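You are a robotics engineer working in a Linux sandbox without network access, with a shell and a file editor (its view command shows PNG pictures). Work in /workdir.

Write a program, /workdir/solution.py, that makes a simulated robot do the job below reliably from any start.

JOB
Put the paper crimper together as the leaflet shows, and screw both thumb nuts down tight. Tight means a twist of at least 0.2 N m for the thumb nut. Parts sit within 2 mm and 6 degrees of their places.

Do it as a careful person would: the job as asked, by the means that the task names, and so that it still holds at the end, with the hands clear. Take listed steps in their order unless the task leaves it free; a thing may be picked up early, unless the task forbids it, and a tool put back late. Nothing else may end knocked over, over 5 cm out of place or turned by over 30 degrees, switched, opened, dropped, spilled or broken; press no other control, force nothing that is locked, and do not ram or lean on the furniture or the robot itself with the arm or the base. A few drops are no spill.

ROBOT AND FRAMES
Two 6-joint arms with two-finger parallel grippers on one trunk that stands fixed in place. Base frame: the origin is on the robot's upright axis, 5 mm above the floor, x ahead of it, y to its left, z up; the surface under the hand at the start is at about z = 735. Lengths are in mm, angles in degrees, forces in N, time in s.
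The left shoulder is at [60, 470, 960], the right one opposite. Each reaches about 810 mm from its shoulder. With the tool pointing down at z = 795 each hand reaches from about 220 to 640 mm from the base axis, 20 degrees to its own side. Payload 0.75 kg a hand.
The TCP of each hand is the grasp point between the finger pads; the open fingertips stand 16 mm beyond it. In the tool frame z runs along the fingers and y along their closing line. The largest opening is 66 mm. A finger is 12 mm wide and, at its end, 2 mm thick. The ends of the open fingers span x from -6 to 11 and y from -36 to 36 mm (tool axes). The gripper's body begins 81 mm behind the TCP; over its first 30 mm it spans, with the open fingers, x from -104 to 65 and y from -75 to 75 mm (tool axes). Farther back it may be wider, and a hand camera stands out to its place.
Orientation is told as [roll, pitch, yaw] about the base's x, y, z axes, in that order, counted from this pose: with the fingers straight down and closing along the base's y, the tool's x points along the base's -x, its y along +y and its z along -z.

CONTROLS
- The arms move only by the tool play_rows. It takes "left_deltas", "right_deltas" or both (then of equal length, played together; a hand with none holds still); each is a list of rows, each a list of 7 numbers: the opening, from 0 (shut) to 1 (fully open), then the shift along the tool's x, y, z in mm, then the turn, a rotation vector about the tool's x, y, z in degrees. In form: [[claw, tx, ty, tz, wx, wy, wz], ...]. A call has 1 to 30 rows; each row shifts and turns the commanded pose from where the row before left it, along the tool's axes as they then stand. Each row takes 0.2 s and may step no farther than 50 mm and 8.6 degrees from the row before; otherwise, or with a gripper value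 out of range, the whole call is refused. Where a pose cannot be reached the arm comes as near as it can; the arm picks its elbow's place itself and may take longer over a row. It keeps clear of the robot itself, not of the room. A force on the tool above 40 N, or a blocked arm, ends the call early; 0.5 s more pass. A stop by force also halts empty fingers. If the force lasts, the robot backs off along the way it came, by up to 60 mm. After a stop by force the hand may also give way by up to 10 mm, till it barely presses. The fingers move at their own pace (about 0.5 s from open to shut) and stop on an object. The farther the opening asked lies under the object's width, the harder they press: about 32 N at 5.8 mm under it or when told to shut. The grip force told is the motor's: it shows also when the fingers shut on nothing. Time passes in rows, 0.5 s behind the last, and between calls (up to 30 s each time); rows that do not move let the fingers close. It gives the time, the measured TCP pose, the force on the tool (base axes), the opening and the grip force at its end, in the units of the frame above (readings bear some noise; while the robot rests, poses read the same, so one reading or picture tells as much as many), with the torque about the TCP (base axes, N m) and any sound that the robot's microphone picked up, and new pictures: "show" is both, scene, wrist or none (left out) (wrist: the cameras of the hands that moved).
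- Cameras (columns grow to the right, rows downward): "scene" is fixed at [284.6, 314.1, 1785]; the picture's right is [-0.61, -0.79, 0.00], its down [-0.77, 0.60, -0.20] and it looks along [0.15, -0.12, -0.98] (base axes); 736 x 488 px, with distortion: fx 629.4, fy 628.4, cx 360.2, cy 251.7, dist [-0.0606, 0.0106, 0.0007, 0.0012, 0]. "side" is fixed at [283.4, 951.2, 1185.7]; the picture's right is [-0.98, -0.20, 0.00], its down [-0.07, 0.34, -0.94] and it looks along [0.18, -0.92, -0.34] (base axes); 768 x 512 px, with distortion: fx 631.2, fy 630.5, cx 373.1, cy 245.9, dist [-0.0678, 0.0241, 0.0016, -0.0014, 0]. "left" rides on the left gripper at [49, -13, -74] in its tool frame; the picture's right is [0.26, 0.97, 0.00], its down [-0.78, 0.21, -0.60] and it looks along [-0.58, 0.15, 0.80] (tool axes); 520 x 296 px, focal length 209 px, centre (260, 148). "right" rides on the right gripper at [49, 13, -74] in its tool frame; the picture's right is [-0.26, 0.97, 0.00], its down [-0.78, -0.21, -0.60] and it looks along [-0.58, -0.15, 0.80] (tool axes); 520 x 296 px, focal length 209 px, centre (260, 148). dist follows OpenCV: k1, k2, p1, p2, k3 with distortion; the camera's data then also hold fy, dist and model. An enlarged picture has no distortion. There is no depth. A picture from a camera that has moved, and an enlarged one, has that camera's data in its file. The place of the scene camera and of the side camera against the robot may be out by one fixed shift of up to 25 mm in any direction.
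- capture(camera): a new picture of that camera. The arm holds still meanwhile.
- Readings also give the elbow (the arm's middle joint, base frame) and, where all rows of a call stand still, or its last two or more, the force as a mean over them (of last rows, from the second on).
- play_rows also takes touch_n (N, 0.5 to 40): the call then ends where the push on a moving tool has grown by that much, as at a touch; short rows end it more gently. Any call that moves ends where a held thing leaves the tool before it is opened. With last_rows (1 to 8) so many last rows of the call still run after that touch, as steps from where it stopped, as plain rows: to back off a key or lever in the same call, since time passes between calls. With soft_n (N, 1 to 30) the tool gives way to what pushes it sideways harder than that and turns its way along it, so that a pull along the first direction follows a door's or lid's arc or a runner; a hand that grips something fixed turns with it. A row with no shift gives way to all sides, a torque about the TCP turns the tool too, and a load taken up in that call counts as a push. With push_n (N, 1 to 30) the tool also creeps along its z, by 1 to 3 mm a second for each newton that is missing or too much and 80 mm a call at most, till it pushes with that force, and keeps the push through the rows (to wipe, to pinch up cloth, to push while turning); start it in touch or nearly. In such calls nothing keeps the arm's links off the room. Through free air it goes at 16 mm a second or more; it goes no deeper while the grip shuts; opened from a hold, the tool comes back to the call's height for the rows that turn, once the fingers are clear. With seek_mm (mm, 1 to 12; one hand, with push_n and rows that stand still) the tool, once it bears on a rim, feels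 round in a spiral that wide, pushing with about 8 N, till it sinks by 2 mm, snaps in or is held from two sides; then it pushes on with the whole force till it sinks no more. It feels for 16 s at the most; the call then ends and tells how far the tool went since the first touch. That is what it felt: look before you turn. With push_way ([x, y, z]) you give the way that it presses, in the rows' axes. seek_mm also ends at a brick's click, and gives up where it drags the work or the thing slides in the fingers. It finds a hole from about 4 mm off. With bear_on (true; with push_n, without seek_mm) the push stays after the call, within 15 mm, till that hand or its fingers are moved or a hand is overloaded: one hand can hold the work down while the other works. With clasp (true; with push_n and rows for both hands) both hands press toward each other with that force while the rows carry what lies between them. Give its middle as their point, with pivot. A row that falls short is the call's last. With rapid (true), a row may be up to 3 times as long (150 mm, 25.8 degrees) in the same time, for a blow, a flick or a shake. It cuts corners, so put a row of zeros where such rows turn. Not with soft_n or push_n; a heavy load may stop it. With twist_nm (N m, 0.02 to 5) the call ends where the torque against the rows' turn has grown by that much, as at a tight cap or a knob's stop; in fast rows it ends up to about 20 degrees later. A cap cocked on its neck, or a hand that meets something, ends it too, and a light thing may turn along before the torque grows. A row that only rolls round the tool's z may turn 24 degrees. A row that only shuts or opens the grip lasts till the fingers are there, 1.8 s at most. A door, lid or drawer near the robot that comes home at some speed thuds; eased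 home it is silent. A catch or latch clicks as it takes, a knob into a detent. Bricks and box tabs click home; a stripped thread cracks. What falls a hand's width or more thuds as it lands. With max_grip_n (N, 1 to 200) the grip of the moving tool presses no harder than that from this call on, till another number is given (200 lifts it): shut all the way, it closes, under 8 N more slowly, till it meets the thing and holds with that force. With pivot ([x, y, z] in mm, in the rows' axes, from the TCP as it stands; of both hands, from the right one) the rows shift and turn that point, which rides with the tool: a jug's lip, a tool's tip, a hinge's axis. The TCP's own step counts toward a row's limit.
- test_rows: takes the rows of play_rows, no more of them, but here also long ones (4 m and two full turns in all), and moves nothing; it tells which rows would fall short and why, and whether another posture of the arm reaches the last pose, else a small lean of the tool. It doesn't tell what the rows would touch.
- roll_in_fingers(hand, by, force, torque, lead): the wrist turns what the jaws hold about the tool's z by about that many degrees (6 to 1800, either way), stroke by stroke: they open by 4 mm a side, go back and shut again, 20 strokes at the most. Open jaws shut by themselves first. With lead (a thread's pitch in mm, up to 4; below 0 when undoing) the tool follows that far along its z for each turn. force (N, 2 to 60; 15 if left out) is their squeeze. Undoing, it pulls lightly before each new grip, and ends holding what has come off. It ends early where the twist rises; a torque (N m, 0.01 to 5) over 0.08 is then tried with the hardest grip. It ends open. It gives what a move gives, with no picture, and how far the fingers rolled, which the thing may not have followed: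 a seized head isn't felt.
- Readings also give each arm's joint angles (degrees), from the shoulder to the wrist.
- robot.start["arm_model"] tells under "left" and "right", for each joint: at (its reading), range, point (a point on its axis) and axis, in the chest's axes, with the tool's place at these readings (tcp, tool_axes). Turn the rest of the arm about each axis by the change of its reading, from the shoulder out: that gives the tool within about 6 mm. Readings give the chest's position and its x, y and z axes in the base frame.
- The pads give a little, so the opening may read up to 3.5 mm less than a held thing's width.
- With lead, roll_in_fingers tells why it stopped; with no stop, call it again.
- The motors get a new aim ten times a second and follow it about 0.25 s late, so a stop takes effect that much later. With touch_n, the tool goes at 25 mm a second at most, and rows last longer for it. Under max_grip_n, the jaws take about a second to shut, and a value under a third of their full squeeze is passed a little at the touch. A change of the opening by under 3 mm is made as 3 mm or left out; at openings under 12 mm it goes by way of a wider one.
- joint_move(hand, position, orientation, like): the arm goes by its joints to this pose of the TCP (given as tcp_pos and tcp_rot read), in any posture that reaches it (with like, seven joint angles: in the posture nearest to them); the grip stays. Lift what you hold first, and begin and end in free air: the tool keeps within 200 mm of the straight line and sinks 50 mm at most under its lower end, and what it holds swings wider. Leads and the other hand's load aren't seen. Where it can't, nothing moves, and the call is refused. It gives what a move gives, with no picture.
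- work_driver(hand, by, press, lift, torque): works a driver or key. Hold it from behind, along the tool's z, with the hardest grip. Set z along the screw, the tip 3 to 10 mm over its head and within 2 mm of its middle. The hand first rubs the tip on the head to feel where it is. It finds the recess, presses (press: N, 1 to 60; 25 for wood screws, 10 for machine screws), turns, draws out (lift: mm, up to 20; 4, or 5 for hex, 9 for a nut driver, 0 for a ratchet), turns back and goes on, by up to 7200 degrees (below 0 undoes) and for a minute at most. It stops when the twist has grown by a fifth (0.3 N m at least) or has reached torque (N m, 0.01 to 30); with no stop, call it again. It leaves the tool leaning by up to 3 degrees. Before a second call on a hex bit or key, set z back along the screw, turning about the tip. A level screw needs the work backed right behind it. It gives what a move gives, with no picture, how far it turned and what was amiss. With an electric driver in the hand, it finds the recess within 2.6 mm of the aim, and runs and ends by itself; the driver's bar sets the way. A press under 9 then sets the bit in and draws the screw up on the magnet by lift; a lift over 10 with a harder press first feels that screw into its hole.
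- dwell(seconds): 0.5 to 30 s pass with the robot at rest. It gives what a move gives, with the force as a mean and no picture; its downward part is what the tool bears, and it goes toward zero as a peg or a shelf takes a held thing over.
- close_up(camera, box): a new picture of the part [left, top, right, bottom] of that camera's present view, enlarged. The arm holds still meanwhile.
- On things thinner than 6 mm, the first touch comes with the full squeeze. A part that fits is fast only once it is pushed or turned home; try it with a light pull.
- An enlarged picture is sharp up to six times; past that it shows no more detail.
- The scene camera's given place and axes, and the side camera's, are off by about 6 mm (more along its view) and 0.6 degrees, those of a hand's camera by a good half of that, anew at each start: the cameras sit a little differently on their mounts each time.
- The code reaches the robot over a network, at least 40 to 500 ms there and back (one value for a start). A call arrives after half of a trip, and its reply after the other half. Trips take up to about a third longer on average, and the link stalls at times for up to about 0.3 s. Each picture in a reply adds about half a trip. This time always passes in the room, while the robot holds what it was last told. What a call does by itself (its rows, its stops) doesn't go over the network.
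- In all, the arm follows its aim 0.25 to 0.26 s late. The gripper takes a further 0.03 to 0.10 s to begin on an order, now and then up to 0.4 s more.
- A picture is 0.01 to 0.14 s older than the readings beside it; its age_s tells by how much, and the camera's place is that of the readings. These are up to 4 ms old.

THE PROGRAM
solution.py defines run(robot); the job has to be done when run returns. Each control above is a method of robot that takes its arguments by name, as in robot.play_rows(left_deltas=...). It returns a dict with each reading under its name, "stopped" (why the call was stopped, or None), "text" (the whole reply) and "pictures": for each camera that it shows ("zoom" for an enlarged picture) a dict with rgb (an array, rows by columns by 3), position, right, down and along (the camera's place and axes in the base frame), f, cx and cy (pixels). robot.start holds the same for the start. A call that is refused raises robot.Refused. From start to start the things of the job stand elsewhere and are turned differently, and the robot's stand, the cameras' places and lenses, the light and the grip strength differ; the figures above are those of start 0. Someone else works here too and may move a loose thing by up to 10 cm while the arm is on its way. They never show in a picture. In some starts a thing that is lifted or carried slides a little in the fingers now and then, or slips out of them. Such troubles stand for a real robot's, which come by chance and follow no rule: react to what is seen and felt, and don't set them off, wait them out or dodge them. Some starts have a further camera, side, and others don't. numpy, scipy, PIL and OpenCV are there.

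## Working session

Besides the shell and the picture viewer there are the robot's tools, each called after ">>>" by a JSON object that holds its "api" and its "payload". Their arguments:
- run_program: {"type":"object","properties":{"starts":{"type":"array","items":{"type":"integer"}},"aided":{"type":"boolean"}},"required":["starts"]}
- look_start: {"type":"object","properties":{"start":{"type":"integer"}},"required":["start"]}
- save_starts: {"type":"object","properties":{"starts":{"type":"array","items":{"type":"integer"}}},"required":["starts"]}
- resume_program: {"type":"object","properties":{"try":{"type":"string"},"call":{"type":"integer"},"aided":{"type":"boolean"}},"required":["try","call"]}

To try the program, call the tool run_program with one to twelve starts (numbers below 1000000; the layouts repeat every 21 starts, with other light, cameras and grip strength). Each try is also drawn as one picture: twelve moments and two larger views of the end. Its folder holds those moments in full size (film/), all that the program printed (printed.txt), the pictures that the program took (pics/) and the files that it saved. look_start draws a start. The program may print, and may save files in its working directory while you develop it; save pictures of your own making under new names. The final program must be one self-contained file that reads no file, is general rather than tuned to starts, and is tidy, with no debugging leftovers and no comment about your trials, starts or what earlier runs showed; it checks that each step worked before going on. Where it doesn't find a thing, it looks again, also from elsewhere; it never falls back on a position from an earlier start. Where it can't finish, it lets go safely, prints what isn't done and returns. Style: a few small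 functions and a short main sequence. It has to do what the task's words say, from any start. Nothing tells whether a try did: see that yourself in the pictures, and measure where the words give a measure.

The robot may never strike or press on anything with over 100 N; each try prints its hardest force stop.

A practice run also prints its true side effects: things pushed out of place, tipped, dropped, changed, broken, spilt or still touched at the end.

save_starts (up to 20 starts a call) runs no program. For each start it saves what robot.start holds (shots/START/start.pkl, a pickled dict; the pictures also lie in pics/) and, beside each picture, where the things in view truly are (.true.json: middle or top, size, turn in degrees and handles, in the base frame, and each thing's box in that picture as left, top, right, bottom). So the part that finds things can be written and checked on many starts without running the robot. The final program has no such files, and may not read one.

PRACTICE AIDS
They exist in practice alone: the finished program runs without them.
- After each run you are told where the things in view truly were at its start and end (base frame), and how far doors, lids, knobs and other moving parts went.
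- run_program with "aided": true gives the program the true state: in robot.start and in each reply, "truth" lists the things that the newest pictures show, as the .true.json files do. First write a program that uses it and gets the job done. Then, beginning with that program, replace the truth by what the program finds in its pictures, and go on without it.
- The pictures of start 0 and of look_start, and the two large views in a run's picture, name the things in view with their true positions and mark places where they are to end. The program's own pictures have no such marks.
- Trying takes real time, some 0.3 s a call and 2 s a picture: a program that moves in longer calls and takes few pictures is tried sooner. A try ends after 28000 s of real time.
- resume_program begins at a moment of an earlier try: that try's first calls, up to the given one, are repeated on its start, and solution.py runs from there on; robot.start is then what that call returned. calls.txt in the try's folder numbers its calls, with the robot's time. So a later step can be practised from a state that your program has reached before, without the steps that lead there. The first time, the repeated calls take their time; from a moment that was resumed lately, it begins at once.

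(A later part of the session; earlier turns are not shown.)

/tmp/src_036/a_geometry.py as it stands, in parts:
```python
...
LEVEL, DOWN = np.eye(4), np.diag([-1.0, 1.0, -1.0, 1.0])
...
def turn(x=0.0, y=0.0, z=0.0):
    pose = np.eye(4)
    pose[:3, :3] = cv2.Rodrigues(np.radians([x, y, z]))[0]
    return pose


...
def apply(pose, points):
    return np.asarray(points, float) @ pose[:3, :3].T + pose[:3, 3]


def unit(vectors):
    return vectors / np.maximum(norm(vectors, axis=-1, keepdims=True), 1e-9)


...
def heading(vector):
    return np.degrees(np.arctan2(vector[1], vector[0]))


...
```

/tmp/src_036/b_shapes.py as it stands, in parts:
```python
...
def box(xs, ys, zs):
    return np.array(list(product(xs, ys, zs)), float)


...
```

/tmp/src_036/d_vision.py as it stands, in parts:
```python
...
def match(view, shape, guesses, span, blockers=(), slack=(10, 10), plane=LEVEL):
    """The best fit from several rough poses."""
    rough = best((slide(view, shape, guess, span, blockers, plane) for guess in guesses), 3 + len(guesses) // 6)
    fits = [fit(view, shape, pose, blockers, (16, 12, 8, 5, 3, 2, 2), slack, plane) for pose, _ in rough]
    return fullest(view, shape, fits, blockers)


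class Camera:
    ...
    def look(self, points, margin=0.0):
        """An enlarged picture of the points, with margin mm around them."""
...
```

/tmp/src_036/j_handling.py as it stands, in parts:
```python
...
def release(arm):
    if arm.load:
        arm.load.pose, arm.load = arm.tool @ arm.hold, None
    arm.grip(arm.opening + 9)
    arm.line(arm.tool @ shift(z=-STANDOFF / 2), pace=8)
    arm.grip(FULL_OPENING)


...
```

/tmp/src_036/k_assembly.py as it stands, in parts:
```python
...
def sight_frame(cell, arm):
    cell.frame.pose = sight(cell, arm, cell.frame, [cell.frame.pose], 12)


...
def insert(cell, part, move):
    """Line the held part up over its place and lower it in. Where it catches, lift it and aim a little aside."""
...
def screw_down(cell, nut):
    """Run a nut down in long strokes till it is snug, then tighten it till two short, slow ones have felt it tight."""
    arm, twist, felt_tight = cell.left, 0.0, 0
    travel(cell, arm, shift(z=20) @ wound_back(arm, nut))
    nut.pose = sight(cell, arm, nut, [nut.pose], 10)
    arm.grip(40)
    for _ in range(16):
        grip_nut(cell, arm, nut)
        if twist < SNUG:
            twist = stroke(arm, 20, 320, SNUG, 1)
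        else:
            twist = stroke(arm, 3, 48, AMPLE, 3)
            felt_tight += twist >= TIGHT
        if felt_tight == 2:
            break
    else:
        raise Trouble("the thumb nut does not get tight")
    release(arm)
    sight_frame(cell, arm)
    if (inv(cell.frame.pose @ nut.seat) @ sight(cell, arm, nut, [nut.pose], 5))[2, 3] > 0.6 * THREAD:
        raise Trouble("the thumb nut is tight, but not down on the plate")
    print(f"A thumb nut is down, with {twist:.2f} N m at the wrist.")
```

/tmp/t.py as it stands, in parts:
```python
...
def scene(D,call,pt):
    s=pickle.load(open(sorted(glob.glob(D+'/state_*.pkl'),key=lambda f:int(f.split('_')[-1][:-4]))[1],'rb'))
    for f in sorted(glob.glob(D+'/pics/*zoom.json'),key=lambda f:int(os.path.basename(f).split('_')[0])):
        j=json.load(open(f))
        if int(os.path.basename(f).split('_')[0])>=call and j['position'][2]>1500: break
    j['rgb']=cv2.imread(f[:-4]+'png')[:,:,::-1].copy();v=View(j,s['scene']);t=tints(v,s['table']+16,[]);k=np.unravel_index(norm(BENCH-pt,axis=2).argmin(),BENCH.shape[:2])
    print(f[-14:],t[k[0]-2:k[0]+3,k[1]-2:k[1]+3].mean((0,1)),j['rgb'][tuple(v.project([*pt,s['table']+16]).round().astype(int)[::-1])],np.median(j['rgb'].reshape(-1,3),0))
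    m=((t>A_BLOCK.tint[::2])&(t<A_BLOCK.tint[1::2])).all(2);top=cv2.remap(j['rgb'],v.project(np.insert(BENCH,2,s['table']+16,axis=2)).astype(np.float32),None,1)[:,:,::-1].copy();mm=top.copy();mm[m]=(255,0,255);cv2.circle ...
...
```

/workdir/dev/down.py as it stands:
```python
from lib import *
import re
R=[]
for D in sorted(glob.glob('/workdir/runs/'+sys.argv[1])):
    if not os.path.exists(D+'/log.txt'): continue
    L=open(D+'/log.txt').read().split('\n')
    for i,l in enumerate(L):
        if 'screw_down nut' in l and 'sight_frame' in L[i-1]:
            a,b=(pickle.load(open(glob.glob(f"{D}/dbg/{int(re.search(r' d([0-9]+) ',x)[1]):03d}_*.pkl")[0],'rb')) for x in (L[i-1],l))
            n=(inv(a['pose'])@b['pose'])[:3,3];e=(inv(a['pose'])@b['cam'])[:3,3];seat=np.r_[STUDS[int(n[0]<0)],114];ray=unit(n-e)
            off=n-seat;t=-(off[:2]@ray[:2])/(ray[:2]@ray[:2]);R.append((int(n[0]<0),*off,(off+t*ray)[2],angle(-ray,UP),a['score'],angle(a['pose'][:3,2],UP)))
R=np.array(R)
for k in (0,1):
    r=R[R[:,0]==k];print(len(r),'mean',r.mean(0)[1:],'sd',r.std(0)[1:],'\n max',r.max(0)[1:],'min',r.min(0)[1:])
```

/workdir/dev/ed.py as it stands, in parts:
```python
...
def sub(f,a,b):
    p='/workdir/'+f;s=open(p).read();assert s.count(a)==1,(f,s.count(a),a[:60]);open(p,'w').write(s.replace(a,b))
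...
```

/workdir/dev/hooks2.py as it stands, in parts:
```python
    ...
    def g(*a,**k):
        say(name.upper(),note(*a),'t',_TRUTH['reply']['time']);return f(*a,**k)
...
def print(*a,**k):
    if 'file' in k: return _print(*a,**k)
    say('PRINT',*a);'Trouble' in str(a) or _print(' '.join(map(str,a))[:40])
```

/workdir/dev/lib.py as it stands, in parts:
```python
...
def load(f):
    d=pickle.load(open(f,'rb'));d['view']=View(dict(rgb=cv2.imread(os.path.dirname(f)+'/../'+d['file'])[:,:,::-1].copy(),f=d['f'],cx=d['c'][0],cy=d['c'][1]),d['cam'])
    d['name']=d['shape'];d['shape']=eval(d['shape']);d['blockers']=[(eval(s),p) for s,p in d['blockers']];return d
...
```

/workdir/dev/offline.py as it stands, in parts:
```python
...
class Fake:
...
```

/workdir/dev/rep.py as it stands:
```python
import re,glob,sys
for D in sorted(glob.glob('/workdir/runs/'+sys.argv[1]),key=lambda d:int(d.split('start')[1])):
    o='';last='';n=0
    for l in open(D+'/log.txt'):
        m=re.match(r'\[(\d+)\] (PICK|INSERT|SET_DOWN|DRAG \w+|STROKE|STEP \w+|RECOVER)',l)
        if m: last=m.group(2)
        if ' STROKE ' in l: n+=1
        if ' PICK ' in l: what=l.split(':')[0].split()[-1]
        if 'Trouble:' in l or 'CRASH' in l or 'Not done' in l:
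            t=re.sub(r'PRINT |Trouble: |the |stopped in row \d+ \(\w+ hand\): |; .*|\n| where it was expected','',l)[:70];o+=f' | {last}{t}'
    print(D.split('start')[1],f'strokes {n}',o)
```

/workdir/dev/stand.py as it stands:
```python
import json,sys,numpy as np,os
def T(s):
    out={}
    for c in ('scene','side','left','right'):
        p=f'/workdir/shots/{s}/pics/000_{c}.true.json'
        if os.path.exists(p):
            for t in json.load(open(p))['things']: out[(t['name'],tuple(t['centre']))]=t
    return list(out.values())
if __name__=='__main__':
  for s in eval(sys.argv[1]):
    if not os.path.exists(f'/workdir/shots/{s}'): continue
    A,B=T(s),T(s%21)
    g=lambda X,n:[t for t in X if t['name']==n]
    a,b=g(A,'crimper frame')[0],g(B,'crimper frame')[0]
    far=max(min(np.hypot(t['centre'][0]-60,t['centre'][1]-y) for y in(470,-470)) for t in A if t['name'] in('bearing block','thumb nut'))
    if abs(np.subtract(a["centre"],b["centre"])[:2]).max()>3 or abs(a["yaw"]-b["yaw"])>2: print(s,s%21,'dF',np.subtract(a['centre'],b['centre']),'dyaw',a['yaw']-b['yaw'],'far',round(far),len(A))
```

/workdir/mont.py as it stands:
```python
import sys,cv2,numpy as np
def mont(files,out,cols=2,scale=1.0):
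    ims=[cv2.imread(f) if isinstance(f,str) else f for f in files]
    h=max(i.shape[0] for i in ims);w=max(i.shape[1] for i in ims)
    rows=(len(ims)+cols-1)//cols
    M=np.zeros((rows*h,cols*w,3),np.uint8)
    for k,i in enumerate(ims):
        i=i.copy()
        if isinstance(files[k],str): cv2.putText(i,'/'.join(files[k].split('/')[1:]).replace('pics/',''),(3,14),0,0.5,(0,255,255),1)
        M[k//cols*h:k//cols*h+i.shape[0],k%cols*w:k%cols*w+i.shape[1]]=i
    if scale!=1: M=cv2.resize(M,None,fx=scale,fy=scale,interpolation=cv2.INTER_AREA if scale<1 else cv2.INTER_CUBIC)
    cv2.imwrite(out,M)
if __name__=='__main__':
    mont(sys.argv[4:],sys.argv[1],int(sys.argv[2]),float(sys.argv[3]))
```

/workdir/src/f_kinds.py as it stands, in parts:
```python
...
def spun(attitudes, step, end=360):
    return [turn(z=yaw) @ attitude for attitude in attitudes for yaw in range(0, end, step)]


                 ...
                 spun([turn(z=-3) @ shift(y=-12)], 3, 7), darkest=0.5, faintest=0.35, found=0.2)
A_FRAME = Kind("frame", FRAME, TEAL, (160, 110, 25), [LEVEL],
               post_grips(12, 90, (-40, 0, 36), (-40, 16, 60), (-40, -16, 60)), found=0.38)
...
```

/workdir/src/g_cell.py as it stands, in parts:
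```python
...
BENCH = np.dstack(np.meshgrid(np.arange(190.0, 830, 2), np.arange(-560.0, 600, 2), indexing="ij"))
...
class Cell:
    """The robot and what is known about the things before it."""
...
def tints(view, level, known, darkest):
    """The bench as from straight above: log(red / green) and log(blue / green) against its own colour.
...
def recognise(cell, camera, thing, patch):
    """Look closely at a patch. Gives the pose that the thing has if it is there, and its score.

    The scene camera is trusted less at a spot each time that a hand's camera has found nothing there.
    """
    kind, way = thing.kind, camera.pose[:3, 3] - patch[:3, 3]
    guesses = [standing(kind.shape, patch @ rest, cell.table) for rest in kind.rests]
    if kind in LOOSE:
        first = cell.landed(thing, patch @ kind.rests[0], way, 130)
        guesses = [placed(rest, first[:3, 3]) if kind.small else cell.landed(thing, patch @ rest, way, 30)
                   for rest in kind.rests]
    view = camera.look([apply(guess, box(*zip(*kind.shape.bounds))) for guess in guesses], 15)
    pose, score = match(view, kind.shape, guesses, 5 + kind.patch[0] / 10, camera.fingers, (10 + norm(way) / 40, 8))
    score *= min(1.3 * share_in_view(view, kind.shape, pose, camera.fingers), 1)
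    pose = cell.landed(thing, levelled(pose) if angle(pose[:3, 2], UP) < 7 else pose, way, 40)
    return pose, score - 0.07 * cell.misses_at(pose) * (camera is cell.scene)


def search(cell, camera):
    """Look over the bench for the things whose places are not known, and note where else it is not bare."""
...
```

>>> {"api": "run_program", "payload": {"starts": [163,1011,1019,1032,1045,214,1025,1027,147,156]}}

```text
start 163: the program ran to its end; ended at 753 s after 490 calls; force stops 0; side effects: none; picture: runs/043_start163/film.png
truly, at the start (base frame, mm): crimper frame middle [427.0, 239.0, 790.0], turned -41.0 degrees; drive roller middle [621.0, 170.0, 763.0], turned 129.0 degrees; upper roller middle [566.0, 133.0, 763.0], turned -47.0 degrees; bearing block middle [802.0, 16.0, 739.0], turned -179.0 degrees; bearing block middle [449.0, -105.0, 739.0], turned -165.0 degrees; top plate middle [520.0, 83.0, 755.0], turned -47.0 degrees; thumb nut middle [302.0, 14.0, 739.0], turned 73.0 degrees; thumb nut middle [643.0, -86.0, 742.0], turned 53.0 degrees; crimper parts board middle [618.0, 86.0, 751.0], turned -47.0 degrees
truly, at the end (base frame, mm): crimper frame middle [427.0, 239.0, 790.0], turned -41.0 degrees; drive roller middle [435.0, 233.0, 778.0], turned -131.0 degrees; upper roller middle [427.0, 239.0, 807.0], turned -131.0 degrees; bearing block middle [802.0, 16.0, 739.0], turned -179.0 degrees; bearing block middle [458.0, 214.0, 821.0], turned -40.0 degrees; top plate middle [519.0, 83.0, 755.0], turned -47.0 degrees; thumb nut middle [302.0, 14.0, 739.0], turned 73.0 degrees; thumb nut middle [643.0, -86.0, 742.0], turned 53.0 degrees; crimper leaflet middle [600.0, 438.0, 864.0], turned -47.0 degrees
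Not done: fit the second bearing block,

start 1011: the program ran to its end; ended at 1727 s after 1111 calls; force stops 0; side effects: none; picture: runs/043_start1011/film.png
truly, at the start (base frame, mm): crimper frame middle [489.0, 314.0, 807.0], turned -77.0 degrees; drive roller middle [544.0, 117.0, 780.0], turned 102.0 degrees; upper roller middle [478.0, 115.0, 780.0], turned -86.0 degrees; bearing block middle [591.0, 119.0, 764.0], turned -178.0 degrees; bearing block middle [561.0, -156.0, 756.0], turned -40.0 degrees; top plate middle [412.0, 97.0, 772.0], turned -79.0 degrees; thumb nut middle [439.0, -158.0, 756.0], turned 33.0 degrees; thumb nut middle [567.0, 22.0, 764.0], turned -113.0 degrees; crimper parts board middle [496.0, 47.0, 767.0], turned -79.0 degrees; crimper leaflet middle [745.0, 332.0, 881.0], turned -89.0 degrees
truly, at the end (base frame, mm): crimper frame middle [488.0, 314.0, 807.0], turned -77.0 degrees; drive roller middle [490.0, 304.0, 795.0], turned -167.0 degrees; upper roller middle [489.0, 314.0, 824.0], turned -167.0 degrees; bearing block middle [498.0, 275.0, 837.0], turned -77.0 degrees; bearing block middle [480.0, 353.0, 837.0], turned 103.0 degrees; top plate middle [489.0, 314.0, 850.0], turned -77.0 degrees; thumb nut middle [461.0, 349.0, 862.0], turned 104.0 degrees; thumb nut middle [516.0, 279.0, 862.0], turned -134.0 degrees; crimper parts board middle [495.0, 47.0, 767.0], turned -79.0 degrees; crimper leaflet middle [745.0, 332.0, 881.0], turned -89.0 degrees
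A thumb nut is down, with 0.36 N m at th
A thumb nut is down, with 0.40 N m at th
The crimper is assembled and both thumb

start 1019: the program ran to its end; ended at 1828 s after 984 calls; force stops 0; side effects: none; picture: runs/043_start1019/film.png
truly, at the start (base frame, mm): crimper frame middle [495.0, 152.0, 800.0], turned -100.0 degrees; drive roller middle [553.0, -32.0, 773.0], turned 93.0 degrees; upper roller middle [487.0, -25.0, 773.0], turned -86.0 degrees; bearing block middle [331.0, -281.0, 749.0], turned 177.0 degrees; bearing block middle [579.0, -155.0, 757.0], turned -170.0 degrees; top plate middle [420.0, -35.0, 765.0], turned -86.0 degrees; thumb nut middle [474.0, -160.0, 757.0], turned 97.0 degrees; thumb nut middle [555.0, -211.0, 757.0], turned -56.0 degrees; crimper parts board middle [497.0, -95.0, 760.0], turned -86.0 degrees
truly, at the end (base frame, mm): crimper frame middle [481.0, 178.0, 800.0], turned -99.0 degrees; drive roller middle [479.0, 168.0, 788.0], turned 171.0 degrees; upper roller middle [481.0, 179.0, 817.0], turned 171.0 degrees; bearing block middle [487.0, 218.0, 830.0], turned -99.0 degrees; bearing block middle [475.0, 139.0, 830.0], turned -99.0 degrees; top plate middle [480.0, 178.0, 843.0], turned -99.0 degrees; thumb nut middle [493.0, 136.0, 855.0], turned 128.0 degrees; thumb nut middle [468.0, 221.0, 855.0], turned 17.0 degrees; crimper parts board middle [497.0, -95.0, 760.0], turned -86.0 degrees
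A thumb nut is down, with 0.41 N m at th
A thumb nut is down, with 0.39 N m at th
The crimper is assembled and both thumb

start 1032: the program ran to its end; ended at 2076 s after 1116 calls; force stops 0; side effects: none; picture: runs/043_start1032/film.png
truly, at the start (base frame, mm): crimper frame middle [489.0, 314.0, 789.0], turned -77.0 degrees; drive roller middle [544.0, 117.0, 762.0], turned 102.0 degrees; upper roller middle [478.0, 115.0, 762.0], turned -86.0 degrees; bearing block middle [591.0, 119.0, 746.0], turned -178.0 degrees; bearing block middle [561.0, -156.0, 738.0], turned -40.0 degrees; top plate middle [412.0, 97.0, 754.0], turned -79.0 degrees; thumb nut middle [439.0, -158.0, 738.0], turned 33.0 degrees; thumb nut middle [567.0, 22.0, 746.0], turned -113.0 degrees; crimper leaflet middle [745.0, 332.0, 863.0], turned -89.0 degrees; crimper parts board middle [496.0, 47.0, 750.0], turned -79.0 degrees
truly, at the end (base frame, mm): crimper frame middle [489.0, 314.0, 789.0], turned -77.0 degrees; drive roller middle [491.0, 304.0, 777.0], turned -167.0 degrees; upper roller middle [489.0, 314.0, 806.0], turned -167.0 degrees; bearing block middle [498.0, 275.0, 820.0], turned 103.0 degrees; bearing block middle [480.0, 352.0, 820.0], turned 103.0 degrees; top plate middle [488.0, 314.0, 832.0], turned -77.0 degrees; thumb nut middle [461.0, 349.0, 844.0], turned -68.0 degrees; thumb nut middle [516.0, 279.0, 844.0], turned -134.0 degrees
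A thumb nut is down, with 0.30 N m at th
A thumb nut is down, with 0.27 N m at th
The crimper is assembled and both thumb

start 1045: the program ran to its end; ended at 1902 s after 1096 calls; force stops 0; side effects: none; picture: runs/043_start1045/film.png
truly, at the start (base frame, mm): crimper frame middle [526.0, 16.0, 806.0], turned -86.0 degrees; drive roller middle [614.0, -170.0, 779.0], turned 84.0 degrees; upper roller middle [550.0, -158.0, 779.0], turned -92.0 degrees; bearing block middle [634.0, -407.0, 756.0], turned 136.0 degrees; bearing block middle [299.0, -244.0, 756.0], turned 150.0 degrees; top plate middle [482.0, -160.0, 771.0], turned -92.0 degrees; thumb nut middle [279.0, -55.0, 755.0], turned 28.0 degrees; thumb nut middle [449.0, -367.0, 759.0], turned 8.0 degrees; crimper parts board middle [552.0, -228.0, 767.0], turned -92.0 degrees
truly, at the end (base frame, mm): crimper frame middle [441.0, 188.0, 806.0], turned -87.0 degrees; drive roller middle [441.0, 178.0, 794.0], turned -177.0 degrees; upper roller middle [441.0, 189.0, 824.0], turned -177.0 degrees; bearing block middle [439.0, 229.0, 837.0], turned -87.0 degrees; bearing block middle [443.0, 149.0, 837.0], turned -87.0 degrees; top plate middle [441.0, 189.0, 849.0], turned -87.0 degrees; thumb nut middle [462.0, 149.0, 861.0], turned 59.0 degrees; thumb nut middle [420.0, 227.0, 861.0], turned 180.0 degrees; crimper parts board middle [547.0, -210.0, 767.0], turned -91.0 degrees
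A thumb nut is down, with 0.38 N m at th
A thumb nut is down, with 0.38 N m at th
The crimper is assembled and both thumb

start 214: the program ran to its end; ended at 1700 s after 1046 calls; force stops 0; side effects: none; picture: runs/043_start214/film.png
truly, at the start (base frame, mm): crimper frame middle [540.0, 245.0, 797.0], turned -89.0 degrees; drive roller middle [643.0, 57.0, 770.0], turned 95.0 degrees; upper roller middle [578.0, 59.0, 770.0], turned -78.0 degrees; bearing block middle [304.0, 3.0, 746.0], turned 8.0 degrees; bearing block middle [556.0, -205.0, 746.0], turned 68.0 degrees; top plate middle [511.0, 46.0, 762.0], turned -83.0 degrees; thumb nut middle [426.0, -133.0, 746.0], turned 113.0 degrees; thumb nut middle [501.0, -258.0, 746.0], turned -140.0 degrees; crimper parts board middle [591.0, -9.0, 758.0], turned -83.0 degrees
truly, at the end (base frame, mm): crimper frame middle [527.0, 271.0, 797.0], turned -88.0 degrees; drive roller middle [528.0, 260.0, 785.0], turned -178.0 degrees; upper roller middle [527.0, 271.0, 815.0], turned -178.0 degrees; bearing block middle [529.0, 231.0, 828.0], turned 92.0 degrees; bearing block middle [526.0, 311.0, 828.0], turned -88.0 degrees; top plate middle [527.0, 271.0, 840.0], turned -88.0 degrees; thumb nut middle [548.0, 231.0, 852.0], turned 149.0 degrees; thumb nut middle [507.0, 310.0, 852.0], turned -72.0 degrees
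A thumb nut is down, with 0.40 N m at th
A thumb nut is down, with 0.37 N m at th
The crimper is assembled and both thumb

start 1025: the program ran to its end; ended at 1795 s after 1051 calls; force stops 0; side effects: none; picture: runs/043_start1025/film.png
truly, at the start (base frame, mm): crimper frame middle [520.0, 250.0, 791.0], turned -79.0 degrees; drive roller middle [622.0, 32.0, 764.0], turned 83.0 degrees; upper roller middle [558.0, 47.0, 764.0], turned -97.0 degrees; bearing block middle [649.0, -179.0, 742.0], turned 70.0 degrees; bearing block middle [381.0, 47.0, 740.0], turned -100.0 degrees; top plate middle [490.0, 47.0, 756.0], turned -94.0 degrees; thumb nut middle [535.0, -248.0, 740.0], turned 58.0 degrees; thumb nut middle [477.0, -245.0, 740.0], turned -51.0 degrees; crimper parts board middle [558.0, -23.0, 751.0], turned -94.0 degrees; crimper leaflet middle [797.0, 210.0, 865.0], turned -88.0 degrees
truly, at the end (base frame, mm): crimper frame middle [519.0, 249.0, 791.0], turned -80.0 degrees; drive roller middle [521.0, 239.0, 779.0], turned -170.0 degrees; upper roller middle [519.0, 249.0, 808.0], turned -170.0 degrees; bearing block middle [512.0, 288.0, 821.0], turned -80.0 degrees; bearing block middle [526.0, 210.0, 821.0], turned -80.0 degrees; top plate middle [519.0, 249.0, 834.0], turned -80.0 degrees; thumb nut middle [545.0, 213.0, 846.0], turned 109.0 degrees; thumb nut middle [493.0, 285.0, 846.0], turned 8.0 degrees
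A thumb nut is down, with 0.37 N m at th
A thumb nut is down, with 0.37 N m at th
The crimper is assembled and both thumb

start 1027: the program ran to its end; ended at 1378 s after 848 calls; force stops 0; side effects: none; picture: runs/043_start1027/film.png
truly, at the start (base frame, mm): crimper frame middle [489.0, 323.0, 790.0], turned -101.0 degrees; drive roller middle [584.0, 88.0, 763.0], turned 88.0 degrees; upper roller middle [519.0, 96.0, 763.0], turned -84.0 degrees; bearing block middle [642.0, 164.0, 740.0], turned 120.0 degrees; bearing block middle [301.0, 107.0, 739.0], turned -166.0 degrees; top plate middle [451.0, 88.0, 755.0], turned -87.0 degrees; thumb nut middle [486.0, -12.0, 747.0], turned 160.0 degrees; thumb nut middle [283.0, 56.0, 739.0], turned 166.0 degrees; crimper parts board middle [527.0, 26.0, 750.0], turned -87.0 degrees; crimper leaflet middle [773.0, 316.0, 863.0], turned -89.0 degrees
truly, at the end (base frame, mm): crimper frame middle [488.0, 323.0, 790.0], turned -101.0 degrees; drive roller middle [487.0, 313.0, 778.0], turned 169.0 degrees; upper roller middle [488.0, 323.0, 807.0], turned 169.0 degrees; bearing block middle [481.0, 284.0, 820.0], turned 79.0 degrees; bearing block middle [496.0, 362.0, 820.0], turned -101.0 degrees; top plate middle [488.0, 324.0, 833.0], turned -102.0 degrees; thumb nut middle [499.0, 280.0, 845.0], turned 159.0 degrees; thumb nut middle [478.0, 366.0, 845.0], turned 175.0 degrees
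A thumb nut is down, with 0.37 N m at th
A thumb nut is down, with 0.38 N m at th
The crimper is assembled and both thumb

start 147: the program ran to its end; ended at 1834 s after 1065 calls; force stops 0; side effects: none; picture: runs/043_start147/film.png
truly, at the start (base frame, mm): crimper frame middle [562.0, 288.0, 801.0], turned -94.0 degrees; drive roller middle [565.0, 66.0, 774.0], turned 87.0 degrees; upper roller middle [500.0, 76.0, 774.0], turned -84.0 degrees; bearing block middle [497.0, -111.0, 758.0], turned -7.0 degrees; bearing block middle [472.0, -69.0, 758.0], turned -72.0 degrees; top plate middle [432.0, 70.0, 766.0], turned -90.0 degrees; thumb nut middle [315.0, 104.0, 750.0], turned -107.0 degrees; thumb nut middle [344.0, -187.0, 750.0], turned -148.0 degrees; crimper parts board middle [506.0, 6.0, 761.0], turned -90.0 degrees; crimper leaflet middle [793.0, 250.0, 874.0], turned -97.0 degrees
truly, at the end (base frame, mm): crimper frame middle [550.0, 311.0, 801.0], turned -93.0 degrees; drive roller middle [549.0, 301.0, 789.0], turned 178.0 degrees; upper roller middle [550.0, 310.0, 818.0], turned 177.0 degrees; bearing block middle [552.0, 350.0, 831.0], turned 87.0 degrees; bearing block middle [548.0, 271.0, 831.0], turned 87.0 degrees; top plate middle [551.0, 311.0, 844.0], turned -93.0 degrees; thumb nut middle [567.0, 270.0, 856.0], turned -95.0 degrees; thumb nut middle [533.0, 352.0, 856.0], turned -91.0 degrees
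A thumb nut is down, with 0.37 N m at th
A thumb nut is down, with 0.38 N m at th
The crimper is assembled and both thumb

start 156: the program ran to its end; ended at 1851 s after 1060 calls; force stops 0; side effects: none; picture: runs/043_start156/film.png
truly, at the start (base frame, mm): crimper frame middle [534.0, 260.0, 793.0], turned -94.0 degrees; drive roller middle [594.0, 80.0, 766.0], turned 95.0 degrees; upper roller middle [528.0, 82.0, 766.0], turned -86.0 degrees; bearing block middle [638.0, -46.0, 750.0], turned 63.0 degrees; bearing block middle [436.0, -107.0, 744.0], turned 36.0 degrees; top plate middle [461.0, 69.0, 758.0], turned -83.0 degrees; thumb nut middle [548.0, -167.0, 742.0], turned 178.0 degrees; thumb nut middle [384.0, 105.0, 742.0], turned -142.0 degrees; crimper parts board middle [542.0, 14.0, 753.0], turned -83.0 degrees
truly, at the end (base frame, mm): crimper frame middle [533.0, 260.0, 793.0], turned -93.0 degrees; drive roller middle [533.0, 250.0, 781.0], turned 177.0 degrees; upper roller middle [533.0, 261.0, 810.0], turned 177.0 degrees; bearing block middle [531.0, 221.0, 823.0], turned -93.0 degrees; bearing block middle [536.0, 300.0, 823.0], turned 87.0 degrees; top plate middle [533.0, 260.0, 836.0], turned -93.0 degrees; thumb nut middle [517.0, 301.0, 848.0], turned 138.0 degrees; thumb nut middle [550.0, 219.0, 848.0], turned -162.0 degrees
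A thumb nut is down, with 0.35 N m at th
A thumb nut is down, with 0.33 N m at th
The crimper is assembled and both thumb
```

```bash
cd /workdir; python dev/rep.py '043*'; cd dev; python down.py '043*'; grep -h "STROKE" ../runs/043_start1032/log.txt | cut -c1-150; grep -c "search left\|search right" ../runs/043*/log.txt
```

```text
147 strokes 27  | STROKE[897] thumb nut is tight, but not down on plate | STROKE[942] thumb nut is tight, but not down on plate | STROKE[1004] thumb nut is tight, but not down on plate
156 strokes 19  | PICK[208] left arm stopped: held thing left tool
163 strokes 0  | STEP fit_part[313] bearing block is out of reach | RECOVER[337] bearing block is out of reach | RECOVER[359] bearing block is out of reach | RECOVER[380] bearing block is out of reach | RECOVER[402] bearing block is out of reach | RECOVER[424] bearing block is out of reach | RECOVER[446] bearing block is out of reach | RECOVER[468] bearing block is out of reach | RECOVER[490] Not done: fit second bearing block, fit top plate, screw first t
214 strokes 18  | PICK[284] left arm stopped: held thing left tool | PICK[362] bearing block is not
1011 strokes 18  | PICK[316] bearing block is not
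1019 strokes 18 
1025 strokes 18  | PICK[525] thumb nut is not
1027 strokes 18  | STEP fit_part[209] bearing block is not
1032 strokes 18  | PICK[381] left arm stopped: held thing left tool | PICK[439] left arm stopped: held thing left tool | PICK[771] right arm stopped: held thing left tool | PICK[798] right arm stopped: held thing left tool
1045 strokes 18  | SET_DOWN[320] upper roller is not
9 mean [ 0.6   0.51  0.96 -0.76 24.14  0.79  0.64] sd [0.3  0.29 0.68 1.31 1.65 0.06 0.31] 
 max [ 0.93  1.04  2.51  1.84 26.55  0.86  1.22] min [-0.1   0.06  0.28 -2.63 22.19  0.69  0.21]
12 mean [ 0.83  0.22  1.51  0.21 22.87  0.85  1.49] sd [0.64 0.43 1.4  1.37 2.23 0.04 1.69] 
 max [ 2.03  0.85  4.18  1.93 25.86  0.92  5.09] min [ 0.05 -0.47 -0.04 -2.1  19.46  0.78  0.16]
[564] STROKE 20 5 8 4 0 1 4 -3 3 10 3 1 2 3 3 9 6 grip 22.3
[587] STROKE 20 7 4 0 2 3 6 4 4 -1 5 4 8 6 4 8 7 grip 21.7
[614] STROKE 20 2 8 7 3 0 3 6 -1 8 1 0 7 8 9 7 10 grip 21.8
[639] STROKE 20 11 9 8 4 -1 4 6 4 9 7 3 5 7 6 9 8 grip 21.7
[664] STROKE 20 8 9 6 0 6 4 4 2 5 0 7 3 3 6 9 8 grip 21.7
[689] STROKE 20 10 7 2 5 -2 4 6 4 3 4 6 3 10 5 5 6 grip 21.8
[709] STROKE 20 11 6 2 4 3 6 8 2 1 5 6 7 23 grip 21.9
[731] STROKE 3 16 13 9 13 20 28 29 27 14 24 22 11 1 4 22 24 grip 22.3
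[751] STROKE 3 18 13 11 5 17 31 32 27 24 25 16 11 8 9 8 26 grip 22.4
[919] STROKE 20 11 0 11 4 4 6 1 10 7 8 -5 -6 4 4 1 -1 grip 21.9
[942] STROKE 20 10 7 4 8 3 0 9 3 3 -1 -1 9 8 4 5 7 grip 21.8
[967] STROKE 20 9 5 11 5 10 8 7 10 -1 6 -1 -2 9 8 4 2 grip 22.1
[990] STROKE 20 12 9 9 11 1 0 2 12 8 1 6 9 4 8 8 13 grip 21.4
[1013] STROKE 20 6 7 5 -3 4 -2 6 11 13 3 8 10 5 6 3 9 grip 22.7
[1036] STROKE 20 2 10 8 8 9 0 7 5 2 1 3 1 4 0 1 2 grip 22.7
[1058] STROKE 20 11 2 2 -1 8 9 4 5 4 2 0 4 30 grip 21.8
[1080] STROKE 3 15 11 7 14 15 25 31 30 23 19 12 21 6 1 8 25 grip 22.0
[1102] STROKE 3 11 16 4 1 15 21 27 31 23 24 11 16 8 12 6 15 grip 22.1
../runs/043_start1011/log.txt:44
../runs/043_start1019/log.txt:7
../runs/043_start1025/log.txt:0
../runs/043_start1027/log.txt:0
../runs/043_start1032/log.txt:0
../runs/043_start1045/log.txt:0
../runs/043_start147/log.txt:0
../runs/043_start156/log.txt:0
../runs/043_start163/log.txt:0
../runs/043_start214/log.txt:0
```

```bash
cd /workdir && grep -n "sight_frame\|screw_down nut\|examine frame\|check_seat nut" runs/043_start147/log.txt | tail -22 | cut -c1-150; grep -A1 "search left\|search right" runs/043_start1011/log.txt | grep -v "MISSING\|search\|--" | cut -c1-120;  grep -A1 "search " runs/043_start1019/log.txt | grep -v "MISSING\|--" | cut -c1-120; cat dev/cards.py
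```

```text
161:[623]   screw_down nut d243 0.87 moved [ 0.1 -0.   0.4  0.2 -0.2 -0.3] in frame [ 40.6  19.1 116.5] yaw 118.2 tilt 1.2
177:[673]   sight_frame frame d258 0.69 moved [0.8 0.8 1.4 0.1 0.  0.2] HELD in frame [-40.7 -18.6 137.4  -0.1   0.1 165. ] F [ 5.3 -0.4  4.8]
181:[682]   sight_frame frame d265 0.73 moved [ 0.4  0.9 -0.2  0.4 -0.2 -0.2] HELD in frame [-39.9 -18.9 138.6   0.1   0.5 165.1] F [18.6 -5.3 -0.7]
184:[690]   check_seat nut d270 0.84 moved [-0.   1.   2.7 -0.2 -0.1 -0.3] in frame [-40.2 -19.9 119.7] yaw 164.7 tilt 0.2
185:[694]   screw_down nut d271 0.87 moved [ 0.2  0.1  0.3 -0.3 -0.3 -0.2] in frame [-40.4 -20.  120. ] yaw 164.5 tilt 0.6
218:[896]   sight_frame frame d295 0.80 moved [ 3.2 -7.4 -2.9 -3.4 -3.   1.5] 
219:[897]   screw_down nut d296 0.87 moved [ 0.1  0.2  0.3 -0.2 -0.   0.1] in frame [-38.  -19.1 118.2] yaw 162.8 tilt 5.2
226:[907]   examine frame d302 0.74 moved [ 0.5 -0.7  0.8 -0.3 -0.3  0.4] 
227:[908]   check_seat nut d303 0.74 moved [ 0.6 -1.1 -1.8 -0.3  0.4  0.4] in frame [-39.4 -20.1 115.2] yaw 0.4 tilt 0.5
228:[911]   screw_down nut d304 0.87 moved [-0.4  0.5  0.   0.4 -0.1  0.2] in frame [-39.8 -19.7 115.2] yaw 0.6 tilt 0.3
237:[941]   sight_frame frame d310 0.82 moved [ 2.4 -5.8 -1.6 -2.7 -2.1  1.1] 
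238:[942]   screw_down nut d311 0.87 moved [-0.1  0.2  0.5  0.7 -0.3  0.4] in frame [-38.3 -19.  117.6] yaw 1.5 tilt 4.1
245:[952]   examine frame d317 0.73 moved [ 0.3 -0.3  0.4 -0.3 -0.2  0.5] 
246:[953]   check_seat nut d318 0.76 moved [ 0.5 -1.2 -1.9 -0.4  0.4  0.1] in frame [-39.5 -20.2 115.1] yaw 0.1 tilt 0.6
247:[956]   screw_down nut d319 0.87 moved [-0.2 -0.1  0.5  0.5 -0.   1.8] in frame [-39.7 -20.3 115.7] yaw 1.9 tilt 0.4
258:[1003]   sight_frame frame d327 0.85 moved [ 2.9 -6.8 -1.4 -3.  -2.3  1. ] 
259:[1004]   screw_down nut d328 0.88 moved [ 0.  -0.   0.2  0.5 -0.1 -0. ] in frame [-38.2 -19.1 117.7] yaw 3.2 tilt 4.3
266:[1014]   examine frame d334 0.74 moved [ 0.1 -0.7  0.7 -0.3 -0.2  0.4] 
267:[1015]   check_seat nut d335 0.75 moved [ 0.5 -1.1 -1.9 -0.6  0.5  0.3] in frame [-39.5 -20.1 115.1] yaw 0.3 tilt 0.8
268:[1018]   screw_down nut d336 0.86 moved [-0.   0.2  0.2  0.6 -0.3 -0.1] in frame [-39.5 -19.8 115.3] yaw 0.2 tilt 0.2
279:[1057]   sight_frame frame d344 0.84 moved [-0.9 -2.3 -0.2 -0.7  0.2  0.2] 
280:[1058]   screw_down nut d345 0.88 moved [-0.1 -0.3  0.4  0.5  0.1 -1.8] in frame [-39.3 -19.4 115.3] yaw -1.8 tilt 1.0
[81]    leaflet: [636.6 323.3 735. ] yaw -84.3 tilt 0.0
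[202]    leaflet: [657.5 326.1 746.1] yaw -88.4 tilt 0.0
[385]    leaflet: [657.5 323.7 746.1] yaw -88.8 tilt 0.0
[1111]    leaflet: [657.  326.4 746.1] yaw -87.8 tilt 0.0
[36] search scene 19.5s
[36]    leaflet: [654.5 185.9 735. ] yaw -87.3 tilt 0.0
[114] search scene 19.6s
[114]    leaflet: [657.4 167.8 739.9] yaw -87.2 tilt 0.0
[166] search scene 19.8s
[166]    leaflet: [699.   30.8 739.9] yaw -87.7 tilt 0.0
[953] search scene 2.0s
[953]    leaflet: [698.8  33.7 739.9] yaw -87.6 tilt 0.0
[957] search left 0.5s
[961] search right 0.4s
[966] search left 0.6s
[970] search right 0.4s
[973] search right 0.4s
[979] search left 0.8s
[984] search right 0.6s
[984]    frame: [471.3 167.6 739.2] yaw -97.1 tilt 0.0
from lib import *
ims=[]
for a in sys.argv[1:]:
    r,ns=a.split(':')
    for n in ns.split(','):
        d=load(glob.glob(f'/workdir/runs/{r}/dbg/{int(n):03d}_*.pkl')[0]);ims.append(card(d,text=f"{r[9:]} {n} {d['score']:.2f} {d['by']}",w=480))
while len(ims)%3: ims.append(ims[0]*0)
cv2.imwrite('/workdir/v/a.png',np.vstack([np.hstack(ims[k:k+3]) for k in range(0,len(ims),3)]))
```

```bash
cd /workdir/dev && python cards.py 043_start147:295,310,344,242,302 043_start1019:$(ls ../runs/043_start1019/dbg | grep CLOSED_FRAME.pkl | tail -1 | cut -c1-3); tail -42 ../runs/043_start1019/log.txt | head -8 | cut -c1-150; ls ../runs/043_start1019/dbg | grep pkl | tail -12 | tr '\n' ' '; sed -n 1,12p ../runs/043_start1019/log.txt | cut -c1-120
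```

```text
[834]   grip_nut nut d288 0.85 moved [-0.   0.2 -1.  -0.   0.   0.2] in frame [-39.9 -18.8 117.8] yaw 178.7 tilt 0.3
[854] STROKE 20 5 2 9 6 13 5 9 11 1 5 8 9 8 1 1 8 grip 32.9
[855]   grip_nut nut d289 0.85 moved [ 0.1  0.1 -0.6  0.  -0.1  0.3] in frame [-40.  -18.9 117.1] yaw 179.0 tilt 0.2
[875] STROKE 20 8 8 10 3 5 9 13 7 7 0 1 2 0 6 2 1 grip 32.4
[876]   grip_nut nut d290 0.83 moved [ 0.3 -0.1 -0.9  0.1 -0.1 -0.1] in frame [-40.3 -18.7 116.3] yaw 178.9 tilt 0.2
[878]   grip_nut nut d291 0.85 moved [-0.5 -0.1  0.  -0.   0.1 -0.2] in frame [-39.8 -18.6 116.3] yaw 178.6 tilt 0.3
[898] STROKE 20 5 6 9 9 3 10 10 8 9 -3 4 2 8 0 5 6 grip 33.2
[899]   grip_nut nut d292 0.84 moved [ 0.4  0.1 -0.8 -0.1 -0.2  0.5] in frame [-40.2 -18.6 115.5] yaw 179.1 tilt 0.1
300_NUT.pkl 301_LEAFLET.pkl 302_LEAFLET.pkl 303_BOARD.pkl 304_BOARD.pkl 305_BOARD.pkl 306_BOARD.pkl 307_CLOSED_FRAME.pkl 308_CLOSED_FRAME.pkl 309_CLOSED_FRAME.pkl 310_CLOSED_FRAME.pkl 311_CLOSED_FRAME.pkl [0] STEP get_ready  t 0.0
[36] search scene 19.5s
[36]    leaflet: [654.5 185.9 735. ] yaw -87.3 tilt 0.0
[36]    frame: [483.6 164.5 734.3] yaw -100.5 tilt 0.0
[36]    parts board: [489.7 -87.2 735. ] yaw -86.6 tilt 0.0
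[36]    drive roller: [541.7 -12.  766.5] yaw -85.6 tilt 0.0
[36]    upper roller: [474.6 -16.9 766.3] yaw -86.6 tilt 0.0
[36]    top plate: [405.4 -25.6 758.5] yaw -86.8 tilt 0.0
[36]    thumb nut: [ 543.8 -207.3  751. ] yaw 0.2 tilt 0.0
[36]    thumb nut: [ 460.3 -153.6  751. ] yaw 0.0 tilt 0.0
[36]    bearing block: [ 314.  -277.4  743. ] yaw -3.2 tilt 0.0
[36]    bearing block: [ 568.  -149.2  751. ] yaw 10.4 tilt 0.0
```

View /workdir/v/a.png

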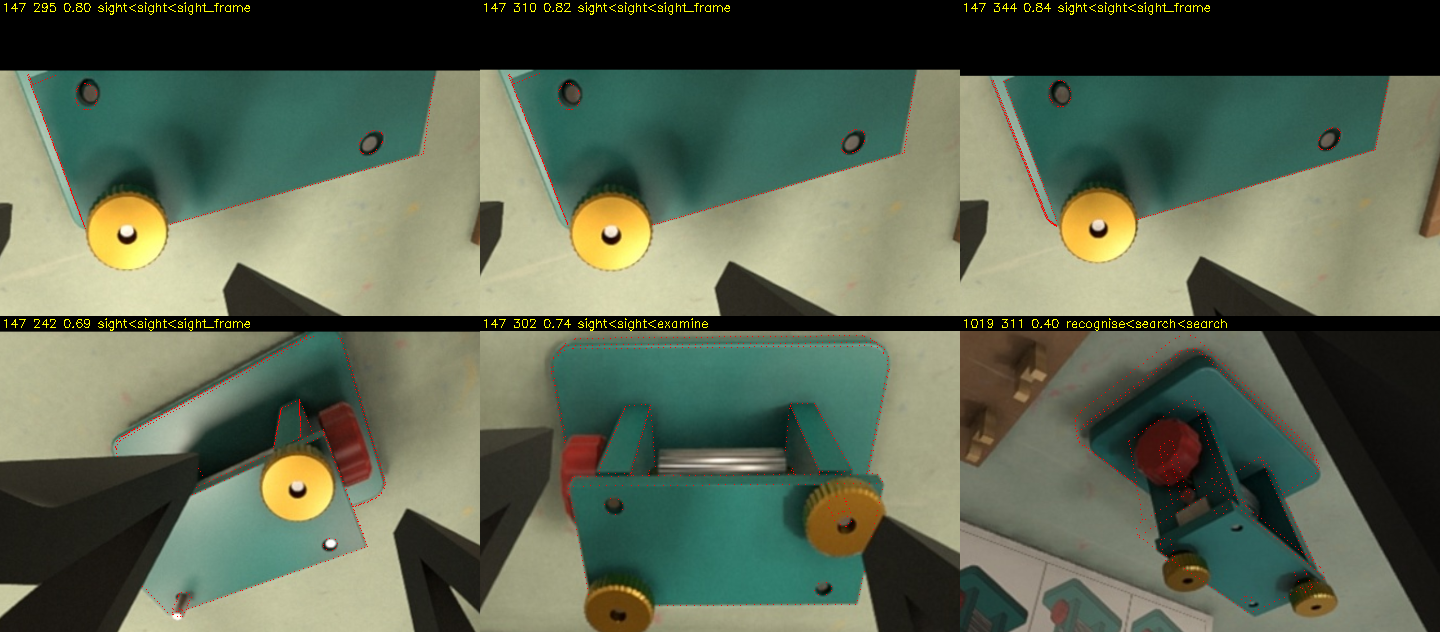

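```bash
cd /workdir/dev && python - <<'E'
import glob,re,numpy as np
Z=[];Z0=[]
for f in glob.glob('../runs/0[34]*/log.txt'):
    z=None
    for l in open(f):
        m=re.search(r'grip_nut nut.*in frame \[(.*?)\]',l)
        if m:
            if z is None: Z0.append(float(m[1].split()[2]))
            z=float(m[1].split()[2])
        if ('PRINT A thumb nut is down' in l or 'not down' in l) and z: Z.append(z);z=None
print(len(Z),np.percentile(Z,(0,10,50,90,100)),np.percentile(Z0,(0,5,10,50,90,100)))
E
python cards.py 043_start1019:307,308,309,310; python - <<'E'
from lib import *
d=load(glob.glob('/workdir/runs/043_start1019/dbg/303_*.pkl')[0]);a=cv2.imread('/workdir/v/a.png');b=cv2.resize(d['view'].rgb[:,:,::-1],(480,316));a[316:,480:960]=b;cv2.imwrite('/workdir/v/a.png',a)
E
```

```text
73 [113.8 114.2 114.6 115.1 115.5] [114.6  118.43 120.1  120.7  121.2  121.6 ]
```

View /workdir/v/a.png

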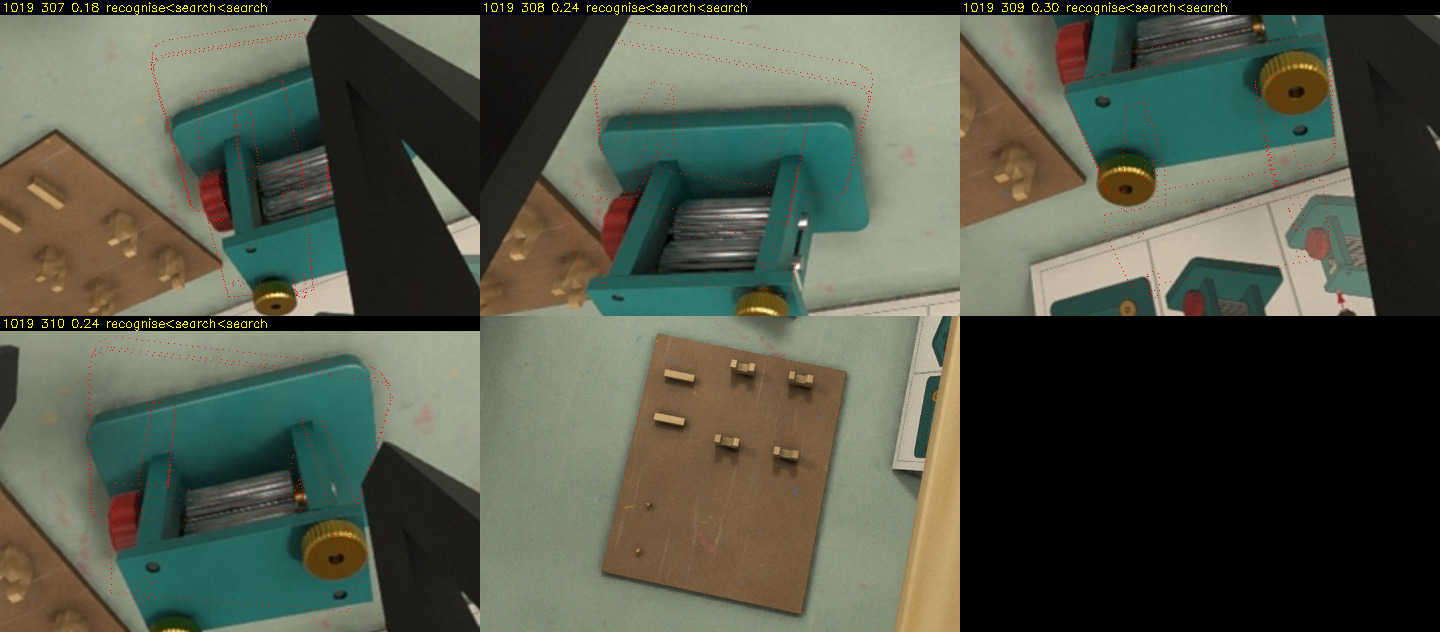

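```bash
cd /workdir/dev && python - <<'E'
from ed import *
sub('src/k_assembly.py','''    release(arm)
    sight_frame(cell, arm)
''','''    release(arm)
''')
sub('src/f_kinds.py','(160, 110, 25), [LEVEL],','(160, 110, 25), spun([turn(z=-30)], 6, 61),')
sub('src/g_cell.py','''    view = camera.look([apply(guess, box(*zip(*kind.shape.bounds))) for guess in guesses], 15)
    pose, score = match(view, kind.shape, guesses, 5 + kind.patch[0] / 10, camera.fingers, (10 + norm(way) / 40, 8))
''','''    view = camera.look([apply(guess, box(*zip(*kind.shape.bounds))) for guess in guesses], 15)
    span = (5 + kind.patch[0] / 10) / unit(way)[2] ** 2
    pose, score = match(view, kind.shape, guesses, span, camera.fingers, (10 + norm(way) / 40, 8))
''')
E
python - <<'E'
from offline import *
from stand import T
for n in (307,308,309,310,311):
    d=load(glob.glob(f'/workdir/runs/043_start1019/dbg/{n}_*.pkl')[0]);g=d['guesses'][0];way=(d['cam']-g)[:3,3]
    p,s=match(d['view'],d['shape'],[g@r for r in A_FRAME.rests],21/unit(way)[2]**2,d['blockers'],d['slack'][0]);print(n,g[:2,3],round(heading(g[:,0])),round(21/unit(way)[2]**2),p[:3,3],round(heading(p[:,0])),round(s,2))
R=[]
for n in sorted(map(int,os.listdir('../shots'))):
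    c=Cell(Fake(n));view=c.scene.look(np.insert(BENCH[::20,::20],2,735,axis=2),100);t=tints(view,755,[],.2);o=[n]
    for name,h in(('crimper frame',(70,45)),('top plate',(42,16))):
        f=[q for q in T(n) if q['name']==name][0];L=(BENCH-f['centre'][:2])@turn(z=f['yaw'])[:2,:2];v=t[(abs(L)<h).all(2)][:,0];v=v[v<-.03];o+=[np.median(v) if len(v)>100 else -9]
    R.append(o)
R=np.array(R);print(R[np.argsort(-R[:,1])[:7]].T);print(R[np.argsort(-R[:,2])[:7]].T)
E
```

```text
307 [430. 154.] -24 37 [471.59 148.11 738.6 ] -16 0.25
308 [400. 212.] -114 41 [444.54 183.97 739.01] -110 0.3
309 [536. 158.] -102 35 [551.96 158.54 751.23] -98 0.32
310 [434. 194.] -120 25 [469.17 180.53 741.78] -98 0.39
311 [462. 136.] -96 40 [475.89 182.19 737.23] -99 0.67
[[1011.   1019.   1030.   1009.   1074.   1097.   1032.  ]
 [  -0.17   -0.27   -0.29   -0.32   -0.34   -0.36   -0.4 ]
 [  -0.46   -0.5    -0.61   -0.58   -0.62   -0.4    -0.33]]
[[1041.   1032.    217.   1097.   1056.   1011.   1012.  ]
 [  -0.52   -0.4    -0.69   -0.36   -0.63   -0.17   -0.53]
 [  -0.17   -0.33   -0.36   -0.4    -0.43   -0.46   -0.46]]
```

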